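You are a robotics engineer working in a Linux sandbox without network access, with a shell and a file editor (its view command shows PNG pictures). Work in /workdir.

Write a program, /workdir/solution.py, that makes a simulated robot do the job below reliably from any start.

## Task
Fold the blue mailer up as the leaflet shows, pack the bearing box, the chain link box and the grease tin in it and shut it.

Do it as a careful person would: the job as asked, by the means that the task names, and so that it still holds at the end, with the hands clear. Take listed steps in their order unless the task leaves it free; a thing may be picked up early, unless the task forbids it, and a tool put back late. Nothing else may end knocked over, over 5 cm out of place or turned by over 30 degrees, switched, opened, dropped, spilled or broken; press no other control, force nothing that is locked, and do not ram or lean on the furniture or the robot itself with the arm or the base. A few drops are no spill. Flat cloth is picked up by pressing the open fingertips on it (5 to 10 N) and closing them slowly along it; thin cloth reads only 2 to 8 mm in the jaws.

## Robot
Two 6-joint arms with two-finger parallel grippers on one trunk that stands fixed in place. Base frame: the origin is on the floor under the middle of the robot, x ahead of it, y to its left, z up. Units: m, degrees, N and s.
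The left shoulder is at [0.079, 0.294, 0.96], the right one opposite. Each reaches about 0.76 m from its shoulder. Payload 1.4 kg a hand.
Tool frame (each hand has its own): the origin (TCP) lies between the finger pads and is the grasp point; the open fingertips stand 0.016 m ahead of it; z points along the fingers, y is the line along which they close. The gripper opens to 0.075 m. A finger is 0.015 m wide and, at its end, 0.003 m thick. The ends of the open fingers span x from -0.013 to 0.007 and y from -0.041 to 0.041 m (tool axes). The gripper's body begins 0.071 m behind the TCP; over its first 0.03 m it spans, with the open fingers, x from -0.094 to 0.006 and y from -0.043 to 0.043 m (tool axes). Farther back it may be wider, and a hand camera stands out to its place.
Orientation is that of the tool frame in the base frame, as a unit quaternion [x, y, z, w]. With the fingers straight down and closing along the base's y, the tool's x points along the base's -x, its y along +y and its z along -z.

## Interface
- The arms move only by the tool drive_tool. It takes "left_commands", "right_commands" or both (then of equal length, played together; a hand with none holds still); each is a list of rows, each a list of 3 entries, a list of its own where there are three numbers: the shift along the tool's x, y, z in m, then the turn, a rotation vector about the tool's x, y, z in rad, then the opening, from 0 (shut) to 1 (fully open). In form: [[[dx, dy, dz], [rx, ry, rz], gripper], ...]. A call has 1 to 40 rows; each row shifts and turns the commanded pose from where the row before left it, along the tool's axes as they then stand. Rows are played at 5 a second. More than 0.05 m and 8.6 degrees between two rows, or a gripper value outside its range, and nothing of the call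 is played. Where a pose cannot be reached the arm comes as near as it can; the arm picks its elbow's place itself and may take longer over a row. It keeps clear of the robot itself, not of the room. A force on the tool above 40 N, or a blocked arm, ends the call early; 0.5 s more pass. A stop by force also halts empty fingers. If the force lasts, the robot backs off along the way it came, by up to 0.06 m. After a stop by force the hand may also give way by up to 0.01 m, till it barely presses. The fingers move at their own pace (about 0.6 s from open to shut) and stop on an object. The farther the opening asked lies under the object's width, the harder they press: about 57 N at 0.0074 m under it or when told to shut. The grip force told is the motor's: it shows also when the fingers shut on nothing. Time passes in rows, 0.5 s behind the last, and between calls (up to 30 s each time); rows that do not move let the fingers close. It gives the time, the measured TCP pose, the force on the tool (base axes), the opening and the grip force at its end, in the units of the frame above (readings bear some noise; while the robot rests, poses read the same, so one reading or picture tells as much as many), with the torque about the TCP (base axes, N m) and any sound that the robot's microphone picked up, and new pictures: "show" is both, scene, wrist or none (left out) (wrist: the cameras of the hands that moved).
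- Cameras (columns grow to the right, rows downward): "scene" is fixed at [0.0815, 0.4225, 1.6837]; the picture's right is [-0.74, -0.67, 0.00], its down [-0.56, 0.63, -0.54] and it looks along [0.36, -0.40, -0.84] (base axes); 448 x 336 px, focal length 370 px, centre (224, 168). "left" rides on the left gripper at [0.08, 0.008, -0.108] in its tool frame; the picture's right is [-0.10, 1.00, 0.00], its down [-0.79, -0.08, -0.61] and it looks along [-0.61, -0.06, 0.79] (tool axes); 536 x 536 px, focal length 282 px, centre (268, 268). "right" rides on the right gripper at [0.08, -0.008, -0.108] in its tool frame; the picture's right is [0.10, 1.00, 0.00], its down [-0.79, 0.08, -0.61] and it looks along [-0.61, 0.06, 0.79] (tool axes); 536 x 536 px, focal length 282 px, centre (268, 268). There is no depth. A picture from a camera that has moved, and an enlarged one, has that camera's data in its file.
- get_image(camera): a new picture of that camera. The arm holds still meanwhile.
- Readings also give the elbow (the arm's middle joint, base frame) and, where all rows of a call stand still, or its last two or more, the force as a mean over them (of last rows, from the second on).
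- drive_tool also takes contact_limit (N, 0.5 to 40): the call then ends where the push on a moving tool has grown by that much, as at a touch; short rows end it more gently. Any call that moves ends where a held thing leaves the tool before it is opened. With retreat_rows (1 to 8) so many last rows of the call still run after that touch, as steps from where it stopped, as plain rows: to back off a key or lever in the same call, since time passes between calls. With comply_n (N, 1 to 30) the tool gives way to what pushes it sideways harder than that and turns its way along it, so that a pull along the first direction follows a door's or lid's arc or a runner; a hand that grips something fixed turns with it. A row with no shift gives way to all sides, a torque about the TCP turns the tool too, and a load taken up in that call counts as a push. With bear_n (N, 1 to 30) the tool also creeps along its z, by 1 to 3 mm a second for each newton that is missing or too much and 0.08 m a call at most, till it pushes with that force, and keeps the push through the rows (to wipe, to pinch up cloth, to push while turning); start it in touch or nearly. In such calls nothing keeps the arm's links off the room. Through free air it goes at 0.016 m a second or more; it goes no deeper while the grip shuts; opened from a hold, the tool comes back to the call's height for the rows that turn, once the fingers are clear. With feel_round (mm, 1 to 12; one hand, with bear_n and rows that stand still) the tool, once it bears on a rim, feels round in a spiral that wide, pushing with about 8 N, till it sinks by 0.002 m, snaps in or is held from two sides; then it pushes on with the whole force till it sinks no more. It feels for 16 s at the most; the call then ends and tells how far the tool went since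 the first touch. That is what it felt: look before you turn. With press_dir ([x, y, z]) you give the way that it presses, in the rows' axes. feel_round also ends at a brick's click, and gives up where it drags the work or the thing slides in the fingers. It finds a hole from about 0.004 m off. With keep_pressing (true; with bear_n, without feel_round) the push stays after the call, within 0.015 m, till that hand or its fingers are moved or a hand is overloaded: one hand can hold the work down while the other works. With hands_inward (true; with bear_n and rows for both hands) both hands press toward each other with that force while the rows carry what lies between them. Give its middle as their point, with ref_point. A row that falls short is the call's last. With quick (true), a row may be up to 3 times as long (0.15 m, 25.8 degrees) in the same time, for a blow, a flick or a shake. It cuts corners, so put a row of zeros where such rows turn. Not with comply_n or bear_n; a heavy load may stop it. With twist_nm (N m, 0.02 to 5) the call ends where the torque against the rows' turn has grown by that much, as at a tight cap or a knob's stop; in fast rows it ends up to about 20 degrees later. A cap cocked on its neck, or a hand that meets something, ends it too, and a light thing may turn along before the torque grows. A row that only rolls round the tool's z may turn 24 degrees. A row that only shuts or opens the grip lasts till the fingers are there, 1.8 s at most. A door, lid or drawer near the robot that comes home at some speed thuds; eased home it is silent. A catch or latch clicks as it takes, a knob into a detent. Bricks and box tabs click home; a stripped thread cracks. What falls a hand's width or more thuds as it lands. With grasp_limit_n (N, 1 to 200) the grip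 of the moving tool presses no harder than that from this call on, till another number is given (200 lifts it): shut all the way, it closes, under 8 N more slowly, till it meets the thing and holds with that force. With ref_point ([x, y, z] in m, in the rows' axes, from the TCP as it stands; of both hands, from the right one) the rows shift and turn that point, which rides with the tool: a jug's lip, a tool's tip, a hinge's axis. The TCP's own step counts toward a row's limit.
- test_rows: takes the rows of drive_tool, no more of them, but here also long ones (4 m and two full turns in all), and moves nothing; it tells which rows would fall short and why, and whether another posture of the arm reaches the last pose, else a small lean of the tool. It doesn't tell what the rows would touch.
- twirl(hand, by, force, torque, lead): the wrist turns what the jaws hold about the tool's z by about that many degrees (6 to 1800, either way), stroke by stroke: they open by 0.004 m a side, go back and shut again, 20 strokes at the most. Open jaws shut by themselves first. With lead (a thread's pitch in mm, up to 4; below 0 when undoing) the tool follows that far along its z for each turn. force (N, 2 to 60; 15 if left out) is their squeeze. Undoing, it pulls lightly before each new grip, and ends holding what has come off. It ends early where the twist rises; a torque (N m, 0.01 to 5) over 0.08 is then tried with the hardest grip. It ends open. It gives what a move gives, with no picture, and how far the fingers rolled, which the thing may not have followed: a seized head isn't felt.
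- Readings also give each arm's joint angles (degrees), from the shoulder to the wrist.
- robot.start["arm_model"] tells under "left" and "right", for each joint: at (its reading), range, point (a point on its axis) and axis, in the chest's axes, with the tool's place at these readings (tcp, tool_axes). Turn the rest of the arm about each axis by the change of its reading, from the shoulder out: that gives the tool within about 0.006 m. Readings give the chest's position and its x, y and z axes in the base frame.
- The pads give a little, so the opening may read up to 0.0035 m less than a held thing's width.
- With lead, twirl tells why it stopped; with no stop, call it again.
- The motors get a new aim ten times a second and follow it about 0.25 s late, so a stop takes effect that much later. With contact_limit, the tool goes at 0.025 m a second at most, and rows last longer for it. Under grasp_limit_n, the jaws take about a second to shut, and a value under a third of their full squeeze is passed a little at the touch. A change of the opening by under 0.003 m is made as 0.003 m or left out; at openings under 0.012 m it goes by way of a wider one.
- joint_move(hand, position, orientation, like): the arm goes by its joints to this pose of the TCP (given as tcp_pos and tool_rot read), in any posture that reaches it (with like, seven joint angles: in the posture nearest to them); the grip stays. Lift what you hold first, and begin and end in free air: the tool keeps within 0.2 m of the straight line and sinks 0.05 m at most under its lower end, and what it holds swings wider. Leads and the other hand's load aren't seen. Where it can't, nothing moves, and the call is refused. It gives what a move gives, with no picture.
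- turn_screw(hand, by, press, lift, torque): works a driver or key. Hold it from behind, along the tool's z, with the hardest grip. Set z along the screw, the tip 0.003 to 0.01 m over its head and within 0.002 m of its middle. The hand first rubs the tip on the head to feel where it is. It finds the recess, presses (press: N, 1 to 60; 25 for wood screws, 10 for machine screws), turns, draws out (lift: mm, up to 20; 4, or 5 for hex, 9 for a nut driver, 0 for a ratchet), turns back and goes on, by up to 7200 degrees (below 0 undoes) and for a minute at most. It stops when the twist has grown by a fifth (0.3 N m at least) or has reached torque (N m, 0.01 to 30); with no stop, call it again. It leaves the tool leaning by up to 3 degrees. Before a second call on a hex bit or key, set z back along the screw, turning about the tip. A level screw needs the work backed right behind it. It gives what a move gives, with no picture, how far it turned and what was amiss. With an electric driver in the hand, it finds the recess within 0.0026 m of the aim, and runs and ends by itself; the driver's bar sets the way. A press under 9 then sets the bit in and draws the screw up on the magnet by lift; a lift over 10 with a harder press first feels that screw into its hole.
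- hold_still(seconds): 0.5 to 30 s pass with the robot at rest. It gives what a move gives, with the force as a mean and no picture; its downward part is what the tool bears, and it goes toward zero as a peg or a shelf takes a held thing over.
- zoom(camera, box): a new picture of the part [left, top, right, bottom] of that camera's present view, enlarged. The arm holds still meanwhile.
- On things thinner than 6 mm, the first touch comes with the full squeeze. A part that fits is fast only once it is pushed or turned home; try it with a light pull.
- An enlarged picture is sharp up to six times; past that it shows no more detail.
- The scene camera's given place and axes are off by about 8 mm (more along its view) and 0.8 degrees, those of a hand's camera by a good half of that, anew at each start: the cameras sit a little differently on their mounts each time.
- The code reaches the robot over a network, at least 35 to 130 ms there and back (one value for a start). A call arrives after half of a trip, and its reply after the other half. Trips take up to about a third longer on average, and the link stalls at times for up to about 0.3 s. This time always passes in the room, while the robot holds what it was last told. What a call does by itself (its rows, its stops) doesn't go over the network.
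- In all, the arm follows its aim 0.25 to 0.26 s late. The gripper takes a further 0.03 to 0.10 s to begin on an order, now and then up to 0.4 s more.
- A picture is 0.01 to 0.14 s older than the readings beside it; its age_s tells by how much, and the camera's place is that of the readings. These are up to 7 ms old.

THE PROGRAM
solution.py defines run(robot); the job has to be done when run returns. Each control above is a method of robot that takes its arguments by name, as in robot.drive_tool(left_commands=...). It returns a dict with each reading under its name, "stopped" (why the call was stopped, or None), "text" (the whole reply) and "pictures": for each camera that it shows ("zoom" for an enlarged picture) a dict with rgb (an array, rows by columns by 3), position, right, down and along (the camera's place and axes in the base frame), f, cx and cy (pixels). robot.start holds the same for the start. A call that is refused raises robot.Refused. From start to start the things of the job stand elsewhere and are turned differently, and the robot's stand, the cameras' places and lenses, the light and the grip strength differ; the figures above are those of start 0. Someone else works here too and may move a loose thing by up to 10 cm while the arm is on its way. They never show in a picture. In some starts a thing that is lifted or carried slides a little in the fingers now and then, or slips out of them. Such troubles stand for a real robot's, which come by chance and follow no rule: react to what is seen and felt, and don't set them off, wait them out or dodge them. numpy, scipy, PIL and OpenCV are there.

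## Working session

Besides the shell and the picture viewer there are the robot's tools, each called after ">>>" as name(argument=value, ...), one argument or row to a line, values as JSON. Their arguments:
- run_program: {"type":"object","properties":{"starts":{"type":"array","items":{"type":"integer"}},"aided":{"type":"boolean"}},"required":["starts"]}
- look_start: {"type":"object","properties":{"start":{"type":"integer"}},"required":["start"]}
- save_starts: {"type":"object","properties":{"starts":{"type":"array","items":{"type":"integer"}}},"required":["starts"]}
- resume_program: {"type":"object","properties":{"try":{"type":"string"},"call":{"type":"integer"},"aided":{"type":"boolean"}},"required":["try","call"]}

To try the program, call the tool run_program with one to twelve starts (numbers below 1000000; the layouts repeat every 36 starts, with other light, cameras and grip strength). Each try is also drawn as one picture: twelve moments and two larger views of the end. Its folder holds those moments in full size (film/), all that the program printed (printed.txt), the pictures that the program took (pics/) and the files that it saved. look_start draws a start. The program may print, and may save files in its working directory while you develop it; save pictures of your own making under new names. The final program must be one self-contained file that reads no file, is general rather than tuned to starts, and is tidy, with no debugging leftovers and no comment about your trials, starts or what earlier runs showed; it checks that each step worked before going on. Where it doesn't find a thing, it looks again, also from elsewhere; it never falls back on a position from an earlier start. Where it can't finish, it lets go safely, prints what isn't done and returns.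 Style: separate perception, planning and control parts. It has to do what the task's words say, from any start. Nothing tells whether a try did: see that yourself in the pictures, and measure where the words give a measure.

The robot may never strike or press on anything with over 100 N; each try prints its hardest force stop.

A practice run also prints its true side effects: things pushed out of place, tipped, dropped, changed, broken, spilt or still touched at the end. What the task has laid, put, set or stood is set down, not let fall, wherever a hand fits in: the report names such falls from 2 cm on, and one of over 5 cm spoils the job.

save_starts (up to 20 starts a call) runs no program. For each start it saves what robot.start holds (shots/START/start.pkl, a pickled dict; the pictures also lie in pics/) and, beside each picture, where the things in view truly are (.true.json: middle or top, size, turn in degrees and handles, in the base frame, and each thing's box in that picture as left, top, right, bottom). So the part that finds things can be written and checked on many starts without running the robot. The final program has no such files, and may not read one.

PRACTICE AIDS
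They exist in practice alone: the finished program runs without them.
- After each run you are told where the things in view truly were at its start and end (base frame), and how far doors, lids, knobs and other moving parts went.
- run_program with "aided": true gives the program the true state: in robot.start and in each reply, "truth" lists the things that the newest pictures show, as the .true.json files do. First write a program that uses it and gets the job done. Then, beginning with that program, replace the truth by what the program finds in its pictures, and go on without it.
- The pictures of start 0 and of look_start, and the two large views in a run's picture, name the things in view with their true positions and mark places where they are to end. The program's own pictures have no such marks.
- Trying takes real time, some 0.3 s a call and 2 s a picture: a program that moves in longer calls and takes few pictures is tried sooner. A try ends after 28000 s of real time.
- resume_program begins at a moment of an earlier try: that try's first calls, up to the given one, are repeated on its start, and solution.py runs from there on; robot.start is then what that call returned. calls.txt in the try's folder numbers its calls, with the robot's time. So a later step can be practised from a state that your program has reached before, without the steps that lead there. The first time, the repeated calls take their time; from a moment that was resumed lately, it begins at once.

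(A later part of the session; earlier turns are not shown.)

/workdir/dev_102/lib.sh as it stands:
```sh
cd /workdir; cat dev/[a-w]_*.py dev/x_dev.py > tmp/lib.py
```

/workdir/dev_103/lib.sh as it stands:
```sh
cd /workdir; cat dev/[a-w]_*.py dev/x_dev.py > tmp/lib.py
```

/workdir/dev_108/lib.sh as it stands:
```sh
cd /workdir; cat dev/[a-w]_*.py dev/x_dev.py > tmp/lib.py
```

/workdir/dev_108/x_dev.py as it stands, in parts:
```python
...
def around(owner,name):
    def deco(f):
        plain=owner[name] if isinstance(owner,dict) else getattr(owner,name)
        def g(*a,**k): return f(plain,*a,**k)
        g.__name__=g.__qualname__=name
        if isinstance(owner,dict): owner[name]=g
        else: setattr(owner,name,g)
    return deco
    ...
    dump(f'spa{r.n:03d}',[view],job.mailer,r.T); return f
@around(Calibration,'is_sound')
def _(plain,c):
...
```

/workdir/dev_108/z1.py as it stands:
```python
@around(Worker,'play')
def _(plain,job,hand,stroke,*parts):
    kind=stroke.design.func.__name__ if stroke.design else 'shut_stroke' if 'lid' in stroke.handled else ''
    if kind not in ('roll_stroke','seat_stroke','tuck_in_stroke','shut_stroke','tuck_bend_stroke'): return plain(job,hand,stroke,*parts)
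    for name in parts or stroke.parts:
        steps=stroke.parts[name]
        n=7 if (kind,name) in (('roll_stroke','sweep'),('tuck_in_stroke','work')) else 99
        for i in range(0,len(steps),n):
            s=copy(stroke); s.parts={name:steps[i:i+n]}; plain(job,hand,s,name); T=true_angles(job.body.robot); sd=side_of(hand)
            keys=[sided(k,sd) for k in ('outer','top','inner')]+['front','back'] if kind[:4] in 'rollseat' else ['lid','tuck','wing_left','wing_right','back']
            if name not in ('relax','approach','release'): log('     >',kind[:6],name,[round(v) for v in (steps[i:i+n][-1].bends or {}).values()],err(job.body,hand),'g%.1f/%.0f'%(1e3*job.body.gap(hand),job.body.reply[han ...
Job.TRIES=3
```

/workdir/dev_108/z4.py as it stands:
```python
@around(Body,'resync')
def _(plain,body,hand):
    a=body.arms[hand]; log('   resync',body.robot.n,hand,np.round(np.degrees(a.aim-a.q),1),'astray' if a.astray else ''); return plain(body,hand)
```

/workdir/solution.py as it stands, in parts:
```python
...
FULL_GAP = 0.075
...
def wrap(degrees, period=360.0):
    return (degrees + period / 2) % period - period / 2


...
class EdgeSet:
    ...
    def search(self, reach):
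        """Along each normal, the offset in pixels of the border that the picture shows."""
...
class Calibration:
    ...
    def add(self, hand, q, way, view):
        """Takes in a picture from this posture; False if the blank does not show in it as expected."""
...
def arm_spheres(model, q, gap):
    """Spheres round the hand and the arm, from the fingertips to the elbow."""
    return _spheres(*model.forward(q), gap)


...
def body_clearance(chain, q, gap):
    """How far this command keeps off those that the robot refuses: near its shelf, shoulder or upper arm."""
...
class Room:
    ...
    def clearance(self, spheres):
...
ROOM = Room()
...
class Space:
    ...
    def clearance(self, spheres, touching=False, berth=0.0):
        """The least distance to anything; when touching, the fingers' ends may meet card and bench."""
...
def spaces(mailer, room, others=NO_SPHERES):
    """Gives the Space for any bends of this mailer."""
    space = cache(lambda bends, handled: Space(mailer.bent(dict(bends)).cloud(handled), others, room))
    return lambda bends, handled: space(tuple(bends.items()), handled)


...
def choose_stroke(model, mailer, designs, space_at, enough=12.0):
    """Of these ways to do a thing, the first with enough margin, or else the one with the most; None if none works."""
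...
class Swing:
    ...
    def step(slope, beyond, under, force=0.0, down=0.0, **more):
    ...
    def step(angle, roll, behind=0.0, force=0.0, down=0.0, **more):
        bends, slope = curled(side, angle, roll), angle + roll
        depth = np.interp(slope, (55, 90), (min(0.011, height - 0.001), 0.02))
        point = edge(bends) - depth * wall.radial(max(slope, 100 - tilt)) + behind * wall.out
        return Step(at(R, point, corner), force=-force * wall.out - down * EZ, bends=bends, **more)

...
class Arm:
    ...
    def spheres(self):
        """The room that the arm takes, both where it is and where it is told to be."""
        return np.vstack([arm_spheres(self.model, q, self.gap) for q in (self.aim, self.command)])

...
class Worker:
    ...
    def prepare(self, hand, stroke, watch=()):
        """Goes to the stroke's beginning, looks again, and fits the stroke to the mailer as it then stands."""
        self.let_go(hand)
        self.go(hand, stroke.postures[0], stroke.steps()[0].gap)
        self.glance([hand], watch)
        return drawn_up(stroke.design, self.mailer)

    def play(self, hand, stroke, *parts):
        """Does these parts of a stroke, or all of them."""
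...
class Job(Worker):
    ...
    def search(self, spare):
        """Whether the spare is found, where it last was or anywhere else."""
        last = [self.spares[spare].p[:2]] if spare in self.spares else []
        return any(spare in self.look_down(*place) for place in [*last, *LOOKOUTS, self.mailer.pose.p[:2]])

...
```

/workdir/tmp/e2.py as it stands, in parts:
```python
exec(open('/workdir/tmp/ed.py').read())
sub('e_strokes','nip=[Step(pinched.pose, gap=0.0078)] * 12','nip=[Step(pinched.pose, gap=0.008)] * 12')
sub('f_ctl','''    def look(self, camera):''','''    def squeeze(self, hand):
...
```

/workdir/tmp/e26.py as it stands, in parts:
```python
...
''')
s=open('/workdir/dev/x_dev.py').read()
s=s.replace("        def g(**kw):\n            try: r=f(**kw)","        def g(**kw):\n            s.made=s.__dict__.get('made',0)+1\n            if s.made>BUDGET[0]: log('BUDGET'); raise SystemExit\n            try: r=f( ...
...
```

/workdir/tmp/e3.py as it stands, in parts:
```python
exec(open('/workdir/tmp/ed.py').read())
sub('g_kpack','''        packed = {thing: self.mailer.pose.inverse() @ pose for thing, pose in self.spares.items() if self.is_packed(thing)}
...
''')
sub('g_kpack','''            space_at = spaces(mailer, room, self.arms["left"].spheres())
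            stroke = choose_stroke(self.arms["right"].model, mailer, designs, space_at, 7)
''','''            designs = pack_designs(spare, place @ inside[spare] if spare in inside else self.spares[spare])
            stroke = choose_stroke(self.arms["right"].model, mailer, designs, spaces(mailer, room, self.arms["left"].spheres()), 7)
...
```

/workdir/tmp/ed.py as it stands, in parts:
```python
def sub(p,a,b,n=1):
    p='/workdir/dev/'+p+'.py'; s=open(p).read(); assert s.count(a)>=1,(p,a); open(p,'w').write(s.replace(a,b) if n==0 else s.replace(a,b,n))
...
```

```bash
cd /workdir; grep -v "see#" $(ls -dt runs/*_start144 | head -1)/log.txt | cut -c1-200
```

```text
      #448 M=[0.381, 0.152, 0.741] 0 t0
  spare#449 ch [0.37  0.148] d[-8. -4.] -0
  spare#449 be [0.376 0.204] d[-9. -4.] -1
  spare#449 gr [0.376 0.1  ] d[-7. -4.] 0
STAGE s11 pack the spares #449 t1210
  spare#451 ch [0.369 0.15 ] d[-9. -2.] -0
  spare#451 be [0.377 0.206] d[-8. -2.] 1
  spare#451 gr [0.376 0.1  ] d[-7. -4.] 0
plan R pack bearing box 0 28 6 83 m3 
  spare#455 be [0.376 0.208] d[-9.  0.] -0
      #457 bearing box=[0.379, 0.21, 0.843]
      #458 bearing box=[0.379, 0.199, 0.842]
      #461 bearing box=[0.387, 0.197, 0.76]
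      #462 bearing box=[0.386, 0.196, 0.752]
  spare#466 ch [0.369 0.152] d[-10.  -1.] -1
  spare#466 be [0.377 0.195] d[-9. -2.] -1
  spare#466 gr [0.376 0.104] d[-7. -1.] 0
STAGE s12 bend the lid's right wing #467 t1257
plan R push wing_right 0.012 0.041 168 0.028 0.004 z[ 0.1 0.8 -0.6] z[ 0.5 0.5 -0.7] m17 
plan L clasp front 0.05 -35 1 m17 
slide [0.398 0.11 ] 0 clasp outer_right 0.01 34 -1 m13
      #473 M=[0.397, 0.121, 0.741] 2 t0 bearing box=[0.4, 0.166, 0.751] chain link box=[0.394, 0.122, 0.751] grease tin=[0.4, 0.074, 0.752]
slide [0.398 0.11 ] 0 clasp outer_right 0.01 26 -1 m18
      #476 M=[0.406, 0.11, 0.741] 0 t0 bearing box=[0.41, 0.154, 0.751] chain link box=[0.403, 0.11, 0.751]
plan R push wing_right 0.012 0.041 168 0.028 0.004 z[ 0.1 0.8 -0.6] z[ 0.5 0.5 -0.7] m16 
plan L clasp front 0.05 -35 1 m17 
      #480 grease tin=[0.408, 0.061, 0.752]
      #488 wingR=172
      #489 wingR=93
STAGE s13 bend the lid's left wing #495 t1344
plan L push wing_left -0.012 0.041 168 0.028 0.004 z[-0 -0.7 -0.7] z[ 0.1 -0.8 -0.6] m12 
plan R clasp front -0.035 15 -1 m35 
      #505 lid=-4 wingL=160
      #506 wingL=73
plan L push wing_left -0.012 0.041 168 0.028 0.004 z[ 0.5 -0.5 -0.7] z[ 0.5 -0.5 -0.7] m16 
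plan R clasp front -0.05 35 -1 m18 
      #516 M=[0.404, 0.106, 0.742] -2 t0
      #520 wingL=168
      #521 wingL=94
STAGE s14 bend the tuck flap #525 t1458
plan R tuck_bend 0.0 36 -1 112 28 m19 
plan L steady 1 0.0 0 26 -1 m15 
slide [0.392 0.12 ] -21 clasp front -0.035 15 -1 m32
      #527 M=[0.399, 0.118, 0.742] -20 t0 bearing box=[0.419, 0.158, 0.752] chain link box=[0.397, 0.119, 0.752] grease tin=[0.384, 0.072, 0.752]
plan R tuck_bend 0.0 36 -1 112 28 m21 
plan L steady 1 0.0 0 26 -1 m15 
     > tuck_b grasp [] err [3 3 4] F [-1 -2  1] g2.3/24 | T -2 0 94 92 89
      #540 back=85 lid=-18 tuck=104
     > tuck_b work [112, -29] err [-5  6  7] F [-5 -4  4] g2.5/25 | T -18 104 94 92 85
      #541 back=89 lid=-2 tuck=59
     > tuck_b back [58, -1] err [1 4 3] F [0 0 0] g2.3/24 | T -2 59 94 92 89
      #542 tuck=54
     > tuck_b leave [58, -1] err [ 0  0 -3] F [ 2  2 -1] g30.4/0 | T -2 54 94 92 89
STAGE s15 shut the lid #545 t1510
plan R tuck_in -0.01 40 -1 m27 
      #552 lid=25 tuck=75
     > tuck_i work [28, 76] err [0 0 1] F [4 2 4] g43.4/0 | T 25 75 94 92 91
      #553 lid=49 tuck=89
     > tuck_i work [52, 95] err [-1  3  2] F [0 3 3] g48.8/1 | T 49 89 94 92 91
      #554 lid=54 tuck=115
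     > tuck_i work [54, 119] err [-1  1 -2] F [-5 -2  4] g34.2/1 | T 54 115 94 92 91
      #555 lid=69 tuck=120
     > tuck_i insert [74, 110] err [ 7 -3  3] F [-5  2  7] g37.3/5 | T 69 120 94 92 91
      #556 lid=91 tuck=88
     > shut_s work [91, 90] err [-5 -7 -7] F [-2 -2 12] g55.6/1 | T 91 88 94 92 91
     > shut_s leave [91, 90] err [-1 -3 -4] F [ 0  0 -2] g55.4/0 | T 91 88 94 92 91
END #566 t1627
```

```bash
cd /workdir; cp -r dev dev_111; cat dev/[a-w]_*.py > solution.py; python3 - <<'EOF'
import ast,re,collections
src=open('/workdir/solution.py').read(); t=ast.parse(src); L=src.splitlines()
print(len(L),'lines; max',max(map(len,L)),'>130:',[i+1 for i,l in enumerate(L) if len(l)>130])
words=collections.Counter(re.findall(r'[A-Za-z_]\w*',src))
names=set()
for n in ast.walk(t):
    if isinstance(n,(ast.FunctionDef,ast.ClassDef)): names.add(n.name)
    if isinstance(n,ast.Name) and isinstance(n.ctx,ast.Store): names.add(n.id)
    if isinstance(n,ast.Attribute) and isinstance(n.ctx,ast.Store): names.add(n.attr)
    if isinstance(n,ast.alias): names.add(n.asname or n.name)
    if isinstance(n,ast.arg): names.add(n.arg)
print('once:',sorted(n for n in names if words[n]<2))
for f in ast.walk(t):
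    if isinstance(f,ast.FunctionDef):
        st={n.id for n in ast.walk(f) if isinstance(n,ast.Name) and isinstance(n.ctx,ast.Store)}|{a.arg for a in f.args.args}
        ld={n.id for n in ast.walk(f) if isinstance(n,ast.Name) and isinstance(n.ctx,ast.Load)}
        u=st-ld-{'_','self'}
        if u: print('unused',f.name,f.lineno,u)
print([ (i+1,l.strip()[:90]) for i,l in enumerate(L) if re.search(r'\bopen\(|truth|print\(|start \d|trial|pickle|debug',l)])
print([i+1 for i in range(len(L)-3) if not any(L[i:i+3])])
EOF
sed -n 1,30p solution.py; grep -n "^# [A-Z]" solution.py
```

```text
2936 lines; max 141 >130: [1078, 1349, 1497, 1554, 2462, 2788]
once: ['__matmul__', 'run', 'wrap']
unused search_mailer 803 {'score'}
[(2932, 'print(f"Stopped: {trouble}.")'), (2934, 'print("Not done:", name)')]
[]
"""Fold the blue roll-end mailer, pack the three spares into it and shut it."""
import re
from contextlib import suppress
from copy import copy
from functools import cache, partial
from itertools import product

import cv2
import numpy as np
from scipy.ndimage import map_coordinates
from scipy.optimize import minimize
from scipy.spatial import ConvexHull, cKDTree
from scipy.spatial.transform import Rotation

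HANDS = ("left", "right")
MM = 1e-3
EX, EY, EZ = np.eye(3)
FULL_GAP = 0.075
BENCH = 0.74
NO_SPHERES = np.zeros((0, 4))


def other(hand):
    return HANDS[1 - HANDS.index(hand)]


def side_of(hand):
    return 1 - 2 * HANDS.index(hand)


36:# Geometry
124:# The mailer: its own frame has the origin on the middle of the floor's upper
344:# Arm model: nominal kinematics, and the errors that are measured anew each time
496:# Perception
1014:# Planning: free space
1286:# Planning: what the hands do
1299:# Where the mailer has to stand for the arms to reach each of its parts.
2018:# Control
2254:# The job
```

```bash
cd /workdir; for n in 1078 1349 1497 1554 2462 2788; do sed -n "${n}p" solution.py; done; grep -n "def wrap" -A4 dev/a_base.py; sed -n 803,832p solution.py; grep -n "wrap(" dev/x_dev.py dev/z1.py dev/z4.py | cut -c1-60; sed -n 1290,1310p solution.py
```

```text
    front: the x of the bench's front edge; tray: where the spares were first seen, which tells how far off the leaflet and the rack must be;
        if miss < 1e-4 and min(ROOM.clearance(arm_spheres(model, q, FULL_GAP)).min(), body_clearance(model.chain, q, FULL_GAP)) > 0.025:
    back = [step(slope, -0.004, 0.008) for slope in np.linspace(top, rest + bow / 2, 5)[1:]] + [step(rest + bow / 2 - 10, 0.014, 0)]
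        work=[step(angle, min(roll, rolled + angle - now), force=np.interp(angle, (0, 20, 45), (2.5, 1.5, 1)), speed=0.015 + angle / 2000)
        self.play(hand, self.prepare(hand, stroke, watch), *(name for name in stroke.parts if name not in ("brace", "slide", "leave")))
            stroke = choose_stroke(self.arms["right"].model, mailer, designs, spaces(mailer, room, self.arms["left"].spheres()), 7)
75:def wrap(degrees, period=360.0):
76-    return (degrees + period / 2) % period - period / 2
77-
78-
79-def heading(v):
def search_mailer(views, guess):
    """The mailer, shaped as guessed, at the place round about where it covers the most blue."""
    points = guess.pose.inverse() @ guess.cloud()[::13]
    shifts = np.c_[np.mgrid[-0.144:0.15:0.012, -0.144:0.15:0.012].reshape(2, -1).T, np.zeros(625)]
    poses = [Pose(guess.pose.p, turn(EZ, yaw) @ guess.pose.R) for yaw in range(-60, 61, 6)]
    scores = np.zeros((len(poses), len(shifts)))
    for view in views:
        grid = np.mgrid[2:view.size[0]:4, 2:view.size[1]:4].T
        hidden = view.hidden(view.on_plane(grid, BENCH + WALL).reshape(-1, 3)).reshape(grid.shape[:2])
        blue = view.blue[2::4, 2::4]
        evidence = np.pad(cv2.GaussianBlur(blue - (1 - blue) * ~hidden, (0, 0), 1), 1)
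        for score, pose in zip(scores, poses):
            score += sample(evidence, view.project(pose @ points + shifts[:, None]) / 4 + 1).sum(1)
    turned, shifted = np.unravel_index(scores.argmax(), scores.shape)
    return guess.placed(poses[turned].shifted(shifts[shifted]))


FINGERTIPS = np.array([[0.0052, -0.039, 0.0158], [0.0052, 0.039, 0.0158]])


def find_fingertips(views, mount):
    """Pixels of the two open fingertips: they are what stays dark in all these pictures."""
    brightest = np.max([view.smooth[..., 2] for view in views], 0)
    tips = []
    for expected in views[0].pixels(mount.inverse() @ FINGERTIPS):
        left, top = (expected - [40, 45]).astype(int)
        patch = cv2.resize(brightest[top:top + 100, left:left + 80], None, fx=4, fy=4,
                           interpolation=cv2.INTER_CUBIC)
        light, dark = np.median(patch[:60]), np.percentile(patch[-60:], 10)
        labels = cv2.connectedComponents((patch < (light + dark) / 2).astype("u1"))[1]
dev/x_dev.py:96:    log(f'  spare#{r.n}',s.name[:2]+(' -' if
SHOULDERS = {"left": np.array([0.06, 0.3, 0.96]), "right": np.array([0.06, -0.3, 0.96])}
PARKED = {"left": np.radians([-35, 0, 95, 80, 90, 0]), "right": np.radians([0, 5, 90, 83, 90, 0])}
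UPRIGHT = 87.5          # of the front and the back wall: past 91 degrees they are in the inner walls' way


def bench_place(x, y, yaw):
    return Pose([x, y, BENCH + CARD], turn(EZ, yaw))


# Where the mailer has to stand for the arms to reach each of its parts.
WALL_PLACES = {"back": bench_place(0.375, 0.25, 14), "front": bench_place(0.435, 0.248, -5)}
EAR_PLACES = dict.fromkeys([("back", 1), ("front", 1), ("front", -1)], bench_place(0.368, 0.248, 4)) | {
    ("back", -1): bench_place(0.41, 0.243, -26)}
SIDE_PLACE = bench_place(0.382, 0.237, 1)


def on_bench(place, room, margin=0.066):
    """The place, or as much farther from the robot as keeps it this far from the bench's edge."""
    return place.shifted(max(0.0, room.front + margin - place.p[0]) * EX)
```

```bash
cd /workdir; sed -n 1075,1082p solution.py; sed -n 1345,1351p solution.py; sed -n 1495,1499p solution.py; sed -n 1551,1557p solution.py
```

```text
class Room:
    """The bench, the walls, a door frame on the left, and on the right the tray, the leaflet behind it and the rack beside it.

    front: the x of the bench's front edge; tray: where the spares were first seen, which tells how far off the leaflet and the rack must be;
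    spares: the poses of those that are in the way."""

    def __init__(self, front=0.0, tray=(), spares=None):
        self.front, self.clutter, self.leaflet, self.rack, self.things = front, 0.025, 0.49, -0.41, None
            continue
        if np.linalg.norm(camera + sight * (blank.p[2] - camera[2]) / sight[2] - blank @ [0.03, 0, 0]) > 0.11:
            continue
        q, miss = model.solve(Pose(point, R), model.chain.home, margin=np.radians(8))
        if miss < 1e-4 and min(ROOM.clearance(arm_spheres(model, q, FULL_GAP)).min(), body_clearance(model.chain, q, FULL_GAP)) > 0.025:
            postures.append(q)
            if len(postures) == 50:

    rest = rest_angle(top - bow)
    back = [step(slope, -0.004, 0.008) for slope in np.linspace(top, rest + bow / 2, 5)[1:]] + [step(rest + bow / 2 - 10, 0.014, 0)]
    return Stroke(
        handled=tuple(carried_by(root)),
        handled=side_panels(side),
        approach=[Step(start.pose.shifted(0.04 * EZ), gap=0.0), Step(start.pose.shifted(0.006 * EZ))],
        touch=[step(now, rolled, 0.013, down=down, speed=0.015)] * 3 + [step(now, rolled, 0, 2.5, speed=0.015)] * 2,
        work=[step(angle, min(roll, rolled + angle - now), force=np.interp(angle, (0, 20, 45), (2.5, 1.5, 1)), speed=0.015 + angle / 2000)
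              for angle in np.linspace(now, 84, 16)],
        leave=[step(84 - 42 * k, roll + k * (rolled - roll)) for k in np.linspace(0.2, 1, 5)]
        + [clear, Step(clear.pose.shifted(0.04 * EZ))])
```

```bash
cd /workdir; cat > tmp/e4.py <<'EOF'
exec(open('/workdir/tmp/ed.py').read())
sub('e_plan','''    front: the x of the bench's front edge; tray: where the spares were first seen, which tells how far off the leaflet and the rack must be;
    spares: the poses of those that are in the way."""''','''    front: the x of the bench's front edge; tray: where the spares were first seen, which tells how far off
    the leaflet and the rack must be; spares: the poses of those that are in the way."""''')
sub('e_strokes','''        if miss < 1e-4 and min(ROOM.clearance(arm_spheres(model, q, FULL_GAP)).min(), body_clearance(model.chain, q, FULL_GAP)) > 0.025:
''','''        if miss < 1e-4 and min(ROOM.clearance(arm_spheres(model, q, FULL_GAP)).min(),
                               body_clearance(model.chain, q, FULL_GAP)) > 0.025:
''')
sub('e_strokes','''np.linspace(top, rest + bow / 2, 5)[1:]] + [step(rest + bow / 2 - 10, 0.014, 0)]
''','''np.linspace(top, rest + bow / 2, 5)[1:]]
    back.append(step(rest + bow / 2 - 10, 0.014, 0))
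''')
sub('e_strokes','''(2.5, 1.5, 1)), speed=0.015 + angle / 2000)
              for angle in np.linspace(now, 84, 16)],''','''(2.5, 1.5, 1)),
                   speed=0.015 + angle / 2000) for angle in np.linspace(now, 84, 16)],''')
sub('g_job','''        self.play(hand, self.prepare(hand, stroke, watch), *(name for name in stroke.parts if name not in ("brace", "slide", "leave")))
''','''        parts = [name for name in stroke.parts if name not in ("brace", "slide", "leave")]
        self.play(hand, self.prepare(hand, stroke, watch), *parts)
''')
sub('g_kpack','''            stroke = choose_stroke(self.arms["right"].model, mailer, designs, spaces(mailer, room, self.arms["left"].spheres()), 7)
''','''            space_at = spaces(mailer, room, self.arms["left"].spheres())
            stroke = choose_stroke(self.arms["right"].model, mailer, designs, space_at, 7)
''')
sub('a_base','''def wrap(degrees, period=360.0):
    return (degrees + period / 2) % period - period / 2


''','')
s=open('/workdir/dev/x_dev.py').read()
open('/workdir/dev/x_dev.py','w').write(s.replace("@around(Calibration,'is_sound')","def wrap(d,p=360.0): return (d+p/2)%p-p/2\n@around(Calibration,'is_sound')",1))
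EOF
python3 tmp/e4.py; sh dev/lib.sh; cd tmp; rm -rf st; time python3 r4.py 13 2>&1 | tail -5 | cut -c1-250; cd ..; cat dev/[a-w]_*.py > solution.py; python3 -c "import solution; print('ok')"
```

```text
13 FAIL the lid would not stay shut 104s calls 275 moves 7 low []
ok
real	1m44.511s
user	1m42.736s
sys	0m0.982s
```

>>> run_program(
  starts=[200,201,202,203,204,205,206,207,208,209,210,211],
  aided=false,
)

```text
start 200: the program ran to its end; ended at 1669 s after 563 calls; force stops 0; side effects: none; picture: runs/112_start200/film.png
truly, at the start (base frame, m): blue mailer middle [0.495, 0.094, 0.741], turned -66.0 degrees; bearing box middle [0.513, -0.352, 0.752], turned -165.0 degrees; blue mailer inside top [0.499, 0.096, 0.743], turned -66.0 degrees; chain link box middle [0.499, -0.279, 0.752], turned -172.0 degrees; grease tin middle [0.485, -0.209, 0.753], turned -169.0 degrees; blue mailer front wall middle [0.415, 0.059, 0.741], turned to 0.0 degrees (shut 90.0, open 0.0); blue mailer left front ear middle [0.37, 0.164, 0.741], turned to -0.0 degrees (shut 90.0, open 0.0); blue mailer right front ear middle [0.462, -0.046, 0.741], turned to -0.0 degrees (shut 90.0, open 0.0); blue mailer left outer wall middle [0.445, 0.208, 0.741], turned to -0.0 degrees (shut 90.0, open 0.0); blue mailer left wall top middle [0.431, 0.24, 0.741], turned to 0.0 degrees (shut 90.0, open 0.0); blue mailer left inner wall middle [0.417, 0.272, 0.741], turned to 0.0 degrees (shut 90.0, open 0.0); blue mailer right outer wall middle [0.546, -0.02, 0.741], turned to -0.0 degrees (shut 90.0, open 0.0); blue mailer right wall top middle [0.56, -0.052, 0.741], turned to 0.0 degrees (shut 90.0, open 0.0); blue mailer left back ear middle [0.528, 0.234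, 0.741], turned to 0.0 degrees (shut 90.0, open 0.0); blue mailer back wall middle [0.576, 0.129, 0.741], turned to -0.0 degrees (shut 90.0, open 0.0); blue mailer right inner wall middle [0.574, -0.084, 0.741], turned to 0.0 degrees (shut 90.0, open 0.0)
truly, at the end (base frame, m): blue mailer middle [0.395, 0.129, 0.741], turned -108.0 degrees; spares tray middle [0.499, -0.279, 0.745], turned -169.0 degrees; blue mailer left wall top middle [0.423, 0.215, 0.805], turned to 81.6 degrees (shut 90.0, open 0.0); blue mailer left front ear middle [0.393, 0.225, 0.772], turned to 89.5 degrees (shut 90.0, open 0.0); blue mailer left outer wall middle [0.424, 0.218, 0.773], turned to 89.6 degrees (shut 90.0, open 0.0); blue mailer left lid wing middle [0.422, 0.207, 0.78], turned to 89.0 degrees (shut 90.0, open 0.0); blue mailer left inner wall middle [0.422, 0.211, 0.775], turned to 97.6 degrees (shut 90.0, open 0.0); blue mailer front wall middle [0.341, 0.147, 0.773], turned to 89.3 degrees (shut 90.0, open 0.0); blue mailer tuck flap middle [0.344, 0.146, 0.773], turned to 88.9 degrees (shut 90.0, open 0.0); blue mailer lid middle [0.396, 0.129, 0.803], turned to 90.7 degrees (shut 90.0, open 0.0); blue mailer right wall top middle [0.367, 0.043, 0.805], turned to 80.0 degrees (shut 90.0, open 0.0); blue mailer right outer wall middle [0.366, 0.04, 0.773], turned to 89.6 degrees (shut 90.0, open 0.0); blue mailer right inner wall middle [0.368, 0.047, 0.775], turned to 99.3 degrees (shut 90.0, open 0.0); blue mailer back wall middle [0.448, 0.112, 0.773], turned to 91.1 degrees (shut 90.0, open 0.0)
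truly, parts that move: blue mailer front wall turns from 90 (shut) to 0 (open) degrees: 0 at the start, 0 to 149.5 on the way, 89.3 at the end; blue mailer left front ear turns from 90 (shut) to 0 (open) degrees: -0 at the start, -24.9 to 170.3 on the way, 89.5 at the end; blue mailer right front ear turns from 90 (shut) to 0 (open) degrees: -0 at the start, -29.1 to 171.4 on the way, 89.5 at the end; blue mailer left outer wall turns from 90 (shut) to 0 (open) degrees: -0 at the start, -0 to 90.4 on the way, 89.6 at the end; blue mailer left wall top turns from 90 (shut) to 0 (open) degrees: 0 at the start, -0.1 to 99.5 on the way, 81.6 at the end; blue mailer left inner wall turns from 90 (shut) to 0 (open) degrees: 0 at the start, -0.1 to 107.3 on the way, 97.6 at the end; blue mailer right outer wall turns from 90 (shut) to 0 (open) degrees: -0 at the start, -3.1 to 90.5 on the way, 89.6 at the end; blue mailer right wall top turns from 90 (shut) to 0 (open) degrees: 0 at the start, -0.6 to 94.2 on the way, 80 at the end

start 201: the program ran to its end; ended at 1762 s after 589 calls; force stops 1, the hardest at 40 N; side effects: none; picture: runs/112_start201/film.png
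truly, at the start (base frame, m): blue mailer middle [0.303, 0.277, 0.741], turned -123.0 degrees; bearing box middle [0.327, -0.121, 0.752], turned 23.0 degrees; blue mailer inside top [0.306, 0.275, 0.743], turned -123.0 degrees; chain link box middle [0.35, -0.192, 0.752], turned 16.0 degrees; grease tin middle [0.373, -0.26, 0.753], turned 19.0 degrees; blue mailer back wall middle [0.377, 0.23, 0.741], turned to -0.0 degrees (shut 90.0, open 0.0); blue mailer right back ear middle [0.313, 0.134, 0.741], turned to 0.0 degrees (shut 90.0, open 0.0); spares tray middle [0.35, -0.192, 0.745], turned 19.0 degrees; blue mailer right lid wing middle [0.392, 0.094, 0.741], turned to 0.0 degrees (shut 90.0, open 0.0); blue mailer lid middle [0.449, 0.183, 0.741], turned to -0.0 degrees (shut 90.0, open 0.0); blue mailer right outer wall middle [0.235, 0.172, 0.741], turned to -0.0 degrees (shut 90.0, open 0.0); blue mailer right wall top middle [0.216, 0.143, 0.741], turned to -0.0 degrees (shut 90.0, open 0.0); blue mailer right inner wall middle [0.197, 0.114, 0.741], turned to 0.0 degrees (shut 90.0, open 0.0); blue mailer left back ear middle [0.438, 0.327, 0.741], turned to 0.0 degrees (shut 90.0, open 0.0); blue mailer tuck flap middle [0.518, 0.138, 0.741], turned to -0.0 degrees (shut 90.0, open 0.0); blue mailer left lid wing middle [0.506, 0.271, 0.741], turned to 0.0 degrees (shut 90.0, open 0.0)
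truly, at the end (base frame, m): spares tray middle [0.35, -0.192, 0.745], turned 19.0 degrees; mailer leaflet middle [0.599, -0.203, 0.873], turned -90.0 degrees; blue mailer left wall top middle [0.419, 0.202, 0.805], turned to 80.1 degrees (shut 90.0, open 0.0); blue mailer left front ear middle [0.388, 0.211, 0.772], turned to 89.5 degrees (shut 90.0, open 0.0); blue mailer left outer wall middle [0.42, 0.205, 0.773], turned to 89.6 degrees (shut 90.0, open 0.0); blue mailer left lid wing middle [0.418, 0.194, 0.779], turned to 89.1 degrees (shut 90.0, open 0.0); blue mailer left inner wall middle [0.418, 0.198, 0.775], turned to 99.1 degrees (shut 90.0, open 0.0); blue mailer right wall top middle [0.369, 0.029, 0.805], turned to 80.5 degrees (shut 90.0, open 0.0); blue mailer front wall middle [0.339, 0.131, 0.773], turned to 89.4 degrees (shut 90.0, open 0.0); blue mailer tuck flap middle [0.342, 0.13, 0.772], turned to 88.1 degrees (shut 90.0, open 0.0); blue mailer right outer wall middle [0.368, 0.025, 0.773], turned to 89.6 degrees (shut 90.0, open 0.0); blue mailer lid middle [0.395, 0.115, 0.802], turned to 91.5 degrees (shut 90.0, open 0.0); blue mailer right inner wall middle [0.37, 0.032, 0.775], turned to 98.8 degrees (shut 90.0, open 0.0); blue mailer right lid wing middle [0.373, 0.037, 0.779], turned to 91.6 degrees (shut 90.0, open 0.0)
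truly, parts that move: blue mailer back wall turns from 90 (shut) to 0 (open) degrees: -0 at the start, -0 to 90.9 on the way, 90.8 at the end; blue mailer right back ear turns from 90 (shut) to 0 (open) degrees: 0 at the start, -35.7 to 169.4 on the way, 89.5 at the end; blue mailer right lid wing turns from 90 (shut) to 0 (open) degrees: 0 at the start, 0 to 170.6 on the way, 91.6 at the end; blue mailer lid turns from 90 (shut) to 0 (open) degrees: -0 at the start, -14.9 to 91.5 on the way, 91.5 at the end; blue mailer right outer wall turns from 90 (shut) to 0 (open) degrees: -0 at the start, -2.6 to 90.4 on the way, 89.6 at the end; blue mailer right wall top turns from 90 (shut) to 0 (open) degrees: -0 at the start, -0.4 to 98.1 on the way, 80.5 at the end; blue mailer right inner wall turns from 90 (shut) to 0 (open) degrees: 0 at the start, -0.4 to 112.2 on the way, 98.8 at the end; blue mailer left back ear turns from 90 (shut) to 0 (open) degrees: 0 at the start, -56.6 to 160.2 on the way, 89.5 at the end

start 202: the program ran to its end; ended at 1511 s after 522 calls; force stops 0; side effects: none; picture: runs/112_start202/film.png
truly, at the start (base frame, m): blue mailer middle [0.364, 0.139, 0.741], turned -87.0 degrees; bearing box middle [0.376, -0.298, 0.752], turned -177.0 degrees; blue mailer inside top [0.368, 0.14, 0.743], turned -87.0 degrees; chain link box middle [0.377, -0.224, 0.752], turned 176.0 degrees; grease tin middle [0.378, -0.152, 0.753], turned 180.0 degrees; spares tray middle [0.377, -0.224, 0.745], turned 180.0 degrees; blue mailer right inner wall middle [0.373, -0.054, 0.741], turned to 0.0 degrees (shut 90.0, open 0.0); blue mailer right wall top middle [0.372, -0.02, 0.741], turned to 0.0 degrees (shut 90.0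, open 0.0); blue mailer front wall middle [0.277, 0.135, 0.741], turned to 0.0 degrees (shut 90.0, open 0.0); blue mailer right front ear middle [0.283, 0.021, 0.741], turned to -0.0 degrees (shut 90.0, open 0.0); blue mailer right outer wall middle [0.37, 0.015, 0.741], turned to -0.0 degrees (shut 90.0, open 0.0); mailer leaflet middle [0.611, -0.228, 0.873], turned -86.0 degrees; blue mailer right back ear middle [0.456, 0.029, 0.741], turned to 0.0 degrees (shut 90.0, open 0.0); blue mailer left front ear middle [0.272, 0.25, 0.741], turned to -0.0 degrees (shut 90.0, open 0.0); blue mailer back wall middle [0.452, 0.143, 0.741], turned to -0.0 degrees (shut 90.0, open 0.0); blue mailer left outer wall middle [0.358, 0.264, 0.741], turned to -0.0 degrees (shut 90.0, open 0.0)
truly, at the end (base frame, m): blue mailer middle [0.39, 0.124, 0.741], turned -109.0 degrees; spares tray middle [0.378, -0.224, 0.745], turned 179.0 degrees; blue mailer left wall top middle [0.419, 0.209, 0.805], turned to 81.7 degrees (shut 90.0, open 0.0); blue mailer left front ear middle [0.389, 0.22, 0.772], turned to 89.5 degrees (shut 90.0, open 0.0); mailer leaflet middle [0.611, -0.228, 0.873], turned -86.0 degrees; blue mailer left outer wall middle [0.421, 0.212, 0.773], turned to 89.6 degrees (shut 90.0, open 0.0); blue mailer left lid wing middle [0.417, 0.2, 0.78], turned to 93.8 degrees (shut 90.0, open 0.0); blue mailer left inner wall middle [0.418, 0.206, 0.774], turned to 97.5 degrees (shut 90.0, open 0.0); blue mailer front wall middle [0.336, 0.143, 0.773], turned to 89.4 degrees (shut 90.0, open 0.0); blue mailer tuck flap middle [0.339, 0.142, 0.773], turned to 88.9 degrees (shut 90.0, open 0.0); blue mailer right wall top middle [0.36, 0.039, 0.805], turned to 80.5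 degrees (shut 90.0, open 0.0); blue mailer lid middle [0.39, 0.124, 0.803], turned to 90.7 degrees (shut 90.0, open 0.0); blue mailer right outer wall middle [0.359, 0.036, 0.773], turned to 89.6 degrees (shut 90.0, open 0.0); blue mailer right inner wall middle [0.361, 0.042, 0.775], turned to 98.7 degrees (shut 90.0, open 0.0); blue mailer right lid wing middle [0.364, 0.047, 0.78], turned to 92.5 degrees (shut 90.0, open 0.0)
truly, parts that move: blue mailer right inner wall turns from 90 (shut) to 0 (open) degrees: 0 at the start, 0 to 110.2 on the way, 98.7 at the end; blue mailer right wall top turns from 90 (shut) to 0 (open) degrees: 0 at the start, -0.3 to 96.9 on the way, 80.5 at the end; blue mailer front wall turns from 90 (shut) to 0 (open) degrees: 0 at the start, 0 to 150.8 on the way, 89.4 at the end; blue mailer right front ear turns from 90 (shut) to 0 (open) degrees: -0 at the start, -33.4 to 171 on the way, 89.5 at the end; blue mailer right outer wall turns from 90 (shut) to 0 (open) degrees: -0 at the start, -1.9 to 90.6 on the way, 89.6 at the end; blue mailer right back ear turns from 90 (shut) to 0 (open) degrees: 0 at the start, -33.3 to 170.1 on the way, 89.5 at the end; blue mailer left front ear turns from 90 (shut) to 0 (open) degrees: -0 at the start, -36.4 to 168.8 on the way, 89.5 at the end; blue mailer back wall turns from 90 (shut) to 0 (open) degrees: -0 at the start, -0 to 91.1 on the way, 91 at the end

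start 203: the program ran to its end; ended at 1621 s after 553 calls; force stops 0; side effects: none; picture: runs/112_start203/film.png
truly, at the start (base frame, m): blue mailer middle [0.478, 0.273, 0.741], turned -92.0 degrees; bearing box middle [0.397, -0.231, 0.752], turned 151.0 degrees; blue mailer inside top [0.482, 0.273, 0.743], turned -92.0 degrees; chain link box middle [0.436, -0.168, 0.752], turned 144.0 degrees; grease tin middle [0.475, -0.108, 0.753], turned 147.0 degrees; blue mailer right front ear middle [0.388, 0.161, 0.741], turned to -0.0 degrees (shut 90.0, open 0.0); blue mailer front wall middle [0.391, 0.276, 0.741], turned to 0.0 degrees (shut 90.0, open 0.0); blue mailer right outer wall middle [0.474, 0.148, 0.741], turned to -0.0 degrees (shut 90.0, open 0.0); blue mailer right wall top middle [0.473, 0.113, 0.741], turned to 0.0 degrees (shut 90.0, open 0.0); blue mailer right inner wall middle [0.472, 0.079, 0.741], turned to 0.0 degrees (shut 90.0, open 0.0); blue mailer left front ear middle [0.396, 0.391, 0.741], turned to -0.0 degrees (shut 90.0, open 0.0); blue mailer right back ear middle [0.561, 0.155, 0.741], turned to 0.0 degrees (shut 90.0, open 0.0); blue mailer back wall middle [0.567, 0.27, 0.741], turned to -0.0 degrees (shut 90.0, open 0.0); blue mailer left outer wall middle [0.483, 0.398, 0.741], turned to -0.0 degrees (shut 90.0, open 0.0); blue mailer left wall top middle [0.484, 0.433, 0.741], turned to 0.0 degrees (shut 90.0, open 0.0); blue mailer left back ear middle [0.569, 0.385, 0.741], turned to 0.0 degrees (shut 90.0, open 0.0)
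truly, at the end (base frame, m): blue mailer middle [0.386, 0.113, 0.741], turned -111.0 degrees; spares tray middle [0.436, -0.168, 0.745], turned 147.0 degrees; blue mailer left wall top middle [0.418, 0.197, 0.805], turned to 83.1 degrees (shut 90.0, open 0.0); blue mailer left front ear middle [0.389, 0.208, 0.772], turned to 89.5 degrees (shut 90.0, open 0.0); blue mailer left outer wall middle [0.42, 0.2, 0.773], turned to 89.6 degrees (shut 90.0, open 0.0); blue mailer left lid wing middle [0.417, 0.189, 0.779], turned to 89.1 degrees (shut 90.0, open 0.0); blue mailer left inner wall middle [0.417, 0.193, 0.774], turned to 96.2 degrees (shut 90.0, open 0.0); blue mailer right wall top middle [0.354, 0.028, 0.805], turned to 80.5 degrees (shut 90.0, open 0.0); blue mailer front wall middle [0.333, 0.133, 0.773], turned to 89.3 degrees (shut 90.0, open 0.0); blue mailer tuck flap middle [0.336, 0.132, 0.772], turned to 88.4 degrees (shut 90.0, open 0.0); blue mailer right outer wall middle [0.353, 0.025, 0.773], turned to 89.6 degrees (shut 90.0, open 0.0); blue mailer lid middle [0.387, 0.112, 0.802], turned to 91.2 degrees (shut 90.0, open 0.0); blue mailer right inner wall middle [0.355, 0.032, 0.775], turned to 98.8 degrees (shut 90.0, open 0.0); blue mailer right lid wing middle [0.358, 0.036, 0.779], turned to 90.6 degrees (shut 90.0, open 0.0); mailer leaflet middle [0.672, -0.147, 0.873], turned -90.0 degrees
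truly, parts that move: blue mailer right front ear turns from 90 (shut) to 0 (open) degrees: -0 at the start, -27.8 to 168.2 on the way, 89.5 at the end; blue mailer front wall turns from 90 (shut) to 0 (open) degrees: 0 at the start, 0 to 149 on the way, 89.3 at the end; blue mailer right outer wall turns from 90 (shut) to 0 (open) degrees: -0 at the start, -2.2 to 90.4 on the way, 89.6 at the end; blue mailer right wall top turns from 90 (shut) to 0 (open) degrees: 0 at the start, -0.4 to 93.6 on the way, 80.5 at the end; blue mailer right inner wall turns from 90 (shut) to 0 (open) degrees: 0 at the start, -0.3 to 109.6 on the way, 98.8 at the end; blue mailer left front ear turns from 90 (shut) to 0 (open) degrees: -0 at the start, -30 to 167 on the way, 89.5 at the end; blue mailer right back ear turns from 90 (shut) to 0 (open) degrees: 0 at the start, -35.1 to 167.7 on the way, 89.5 at the end; blue mailer back wall turns from 90 (shut) to 0 (open) degrees: -0 at the start, -0 to 149.9 on the way, 91.1 at the end

start 204: the program ran to its end; ended at 1544 s after 538 calls; force stops 0; side effects: none; picture: runs/112_start204/film.png
truly, at the start (base frame, m): blue mailer middle [0.378, 0.203, 0.741], turned -121.0 degrees; bearing box middle [0.412, -0.074, 0.752], turned -12.0 degrees; blue mailer inside top [0.382, 0.201, 0.743], turned -121.0 degrees; chain link box middle [0.393, -0.146, 0.752], turned -19.0 degrees; grease tin middle [0.373, -0.215, 0.753], turned -16.0 degrees; spares tray middle [0.393, -0.146, 0.745], turned -16.0 degrees; blue mailer front wall middle [0.303, 0.248, 0.741], turned to 0.0 degrees (shut 90.0, open 0.0); blue mailer right inner wall middle [0.279, 0.036, 0.741], turned to 0.0 degrees (shut 90.0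, open 0.0); blue mailer right front ear middle [0.245, 0.148, 0.741], turned to -0.0 degrees (shut 90.0, open 0.0); blue mailer right outer wall middle [0.314, 0.096, 0.741], turned to -0.0 degrees (shut 90.0, open 0.0); blue mailer back wall middle [0.454, 0.158, 0.741], turned to -0.0 degrees (shut 90.0, open 0.0); blue mailer left front ear middle [0.363, 0.346, 0.741], turned to -0.0 degrees (shut 90.0, open 0.0); blue mailer right wall top middle [0.296, 0.066, 0.741], turned to 0.0 degrees (shut 90.0, open 0.0); blue mailer left outer wall middle [0.442, 0.31, 0.741], turned to -0.0 degrees (shut 90.0, open 0.0); blue mailer right back ear middle [0.394, 0.06, 0.741], turned to 0.0 degrees (shut 90.0, open 0.0); blue mailer right lid wing middle [0.475, 0.023, 0.741], turned to 0.0 degrees (shut 90.0, open 0.0)
truly, at the end (base frame, m): blue mailer middle [0.395, 0.121, 0.741], turned -110.0 degrees; spares tray middle [0.393, -0.146, 0.745], turned -16.0 degrees; blue mailer left wall top middle [0.426, 0.205, 0.805], turned to 81.2 degrees (shut 90.0, open 0.0); blue mailer left front ear middle [0.396, 0.216, 0.772], turned to 89.5 degrees (shut 90.0, open 0.0); blue mailer left outer wall middle [0.427, 0.209, 0.773], turned to 89.6 degrees (shut 90.0, open 0.0); blue mailer left lid wing middle [0.425, 0.198, 0.779], turned to 89.1 degrees (shut 90.0, open 0.0); mailer leaflet middle [0.628, -0.218, 0.873], turned -90.0 degrees; blue mailer left inner wall middle [0.425, 0.202, 0.775], turned to 98.1 degrees (shut 90.0, open 0.0); blue mailer front wall middle [0.342, 0.14, 0.773], turned to 89.4 degrees (shut 90.0, open 0.0); blue mailer tuck flap middle [0.345, 0.139, 0.773], turned to 88.6 degrees (shut 90.0, open 0.0); blue mailer lid middle [0.396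, 0.121, 0.803], turned to 91.0 degrees (shut 90.0, open 0.0); blue mailer right wall top middle [0.364, 0.036, 0.805], turned to 80.0 degrees (shut 90.0, open 0.0); blue mailer right outer wall middle [0.363, 0.033, 0.773], turned to 89.6 degrees (shut 90.0, open 0.0); blue mailer right inner wall middle [0.366, 0.04, 0.775], turned to 99.2 degrees (shut 90.0, open 0.0); blue mailer right lid wing middle [0.368, 0.043, 0.779], turned to 89.1 degrees (shut 90.0, open 0.0)
truly, parts that move: blue mailer front wall turns from 90 (shut) to 0 (open) degrees: 0 at the start, 0 to 149.6 on the way, 89.4 at the end; blue mailer right inner wall turns from 90 (shut) to 0 (open) degrees: 0 at the start, -0.6 to 110.9 on the way, 99.2 at the end; blue mailer right front ear turns from 90 (shut) to 0 (open) degrees: -0 at the start, -29.5 to 168.4 on the way, 89.5 at the end; blue mailer right outer wall turns from 90 (shut) to 0 (open) degrees: -0 at the start, -2.5 to 90.5 on the way, 89.6 at the end; blue mailer back wall turns from 90 (shut) to 0 (open) degrees: -0 at the start, -0 to 91.1 on the way, 90.9 at the end; blue mailer left front ear turns from 90 (shut) to 0 (open) degrees: -0 at the start, -32.4 to 170.3 on the way, 89.5 at the end; blue mailer right wall top turns from 90 (shut) to 0 (open) degrees: 0 at the start, -0.8 to 95.2 on the way, 80 at the end; blue mailer left outer wall turns from 90 (shut) to 0 (open) degrees: -0 at the start, -0 to 90.4 on the way, 89.6 at the end

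start 205: the program ran to its end; ended at 3208 s after 1030 calls; force stops 1, the hardest at 40 N; side effects: none; picture: runs/112_start205/film.png
truly, at the start (base frame, m): blue mailer middle [0.427, 0.276, 0.741], turned -52.0 degrees; bearing box middle [0.356, -0.165, 0.752], turned 155.0 degrees; blue mailer inside top [0.431, 0.278, 0.743], turned -52.0 degrees; chain link box middle [0.392, -0.101, 0.752], turned 148.0 degrees; grease tin middle [0.428, -0.038, 0.753], turned 151.0 degrees; blue mailer front wall middle [0.358, 0.222, 0.741], turned to 0.0 degrees (shut 90.0, open 0.0); blue mailer right front ear middle [0.429, 0.132, 0.741], turned to -0.0 degrees (shut 90.0, open 0.0); blue mailer left front ear middle [0.289, 0.314, 0.741], turned to -0.0 degrees (shut 90.0, open 0.0); blue mailer right outer wall middle [0.504, 0.177, 0.741], turned to -0.0 degrees (shut 90.0, open 0.0); blue mailer left outer wall middle [0.351, 0.375, 0.741], turned to -0.0 degrees (shut 90.0, open 0.0); blue mailer right wall top middle [0.525, 0.149, 0.741], turned to 0.0 degrees (shut 90.0, open 0.0); blue mailer left wall top middle [0.33, 0.403, 0.741], turned to 0.0 degrees (shut 90.0, open 0.0); blue mailer back wall middle [0.497, 0.33, 0.741], turned to -0.0 degrees (shut 90.0, open 0.0); blue mailer right inner wall middle [0.546, 0.122, 0.741], turned to 0.0 degrees (shut 90.0, open 0.0); blue mailer left inner wall middle [0.309, 0.43, 0.741], turned to 0.0 degrees (shut 90.0, open 0.0); blue mailer right back ear middle [0.566, 0.238, 0.741], turned to 0.0 degrees (shut 90.0, open 0.0)
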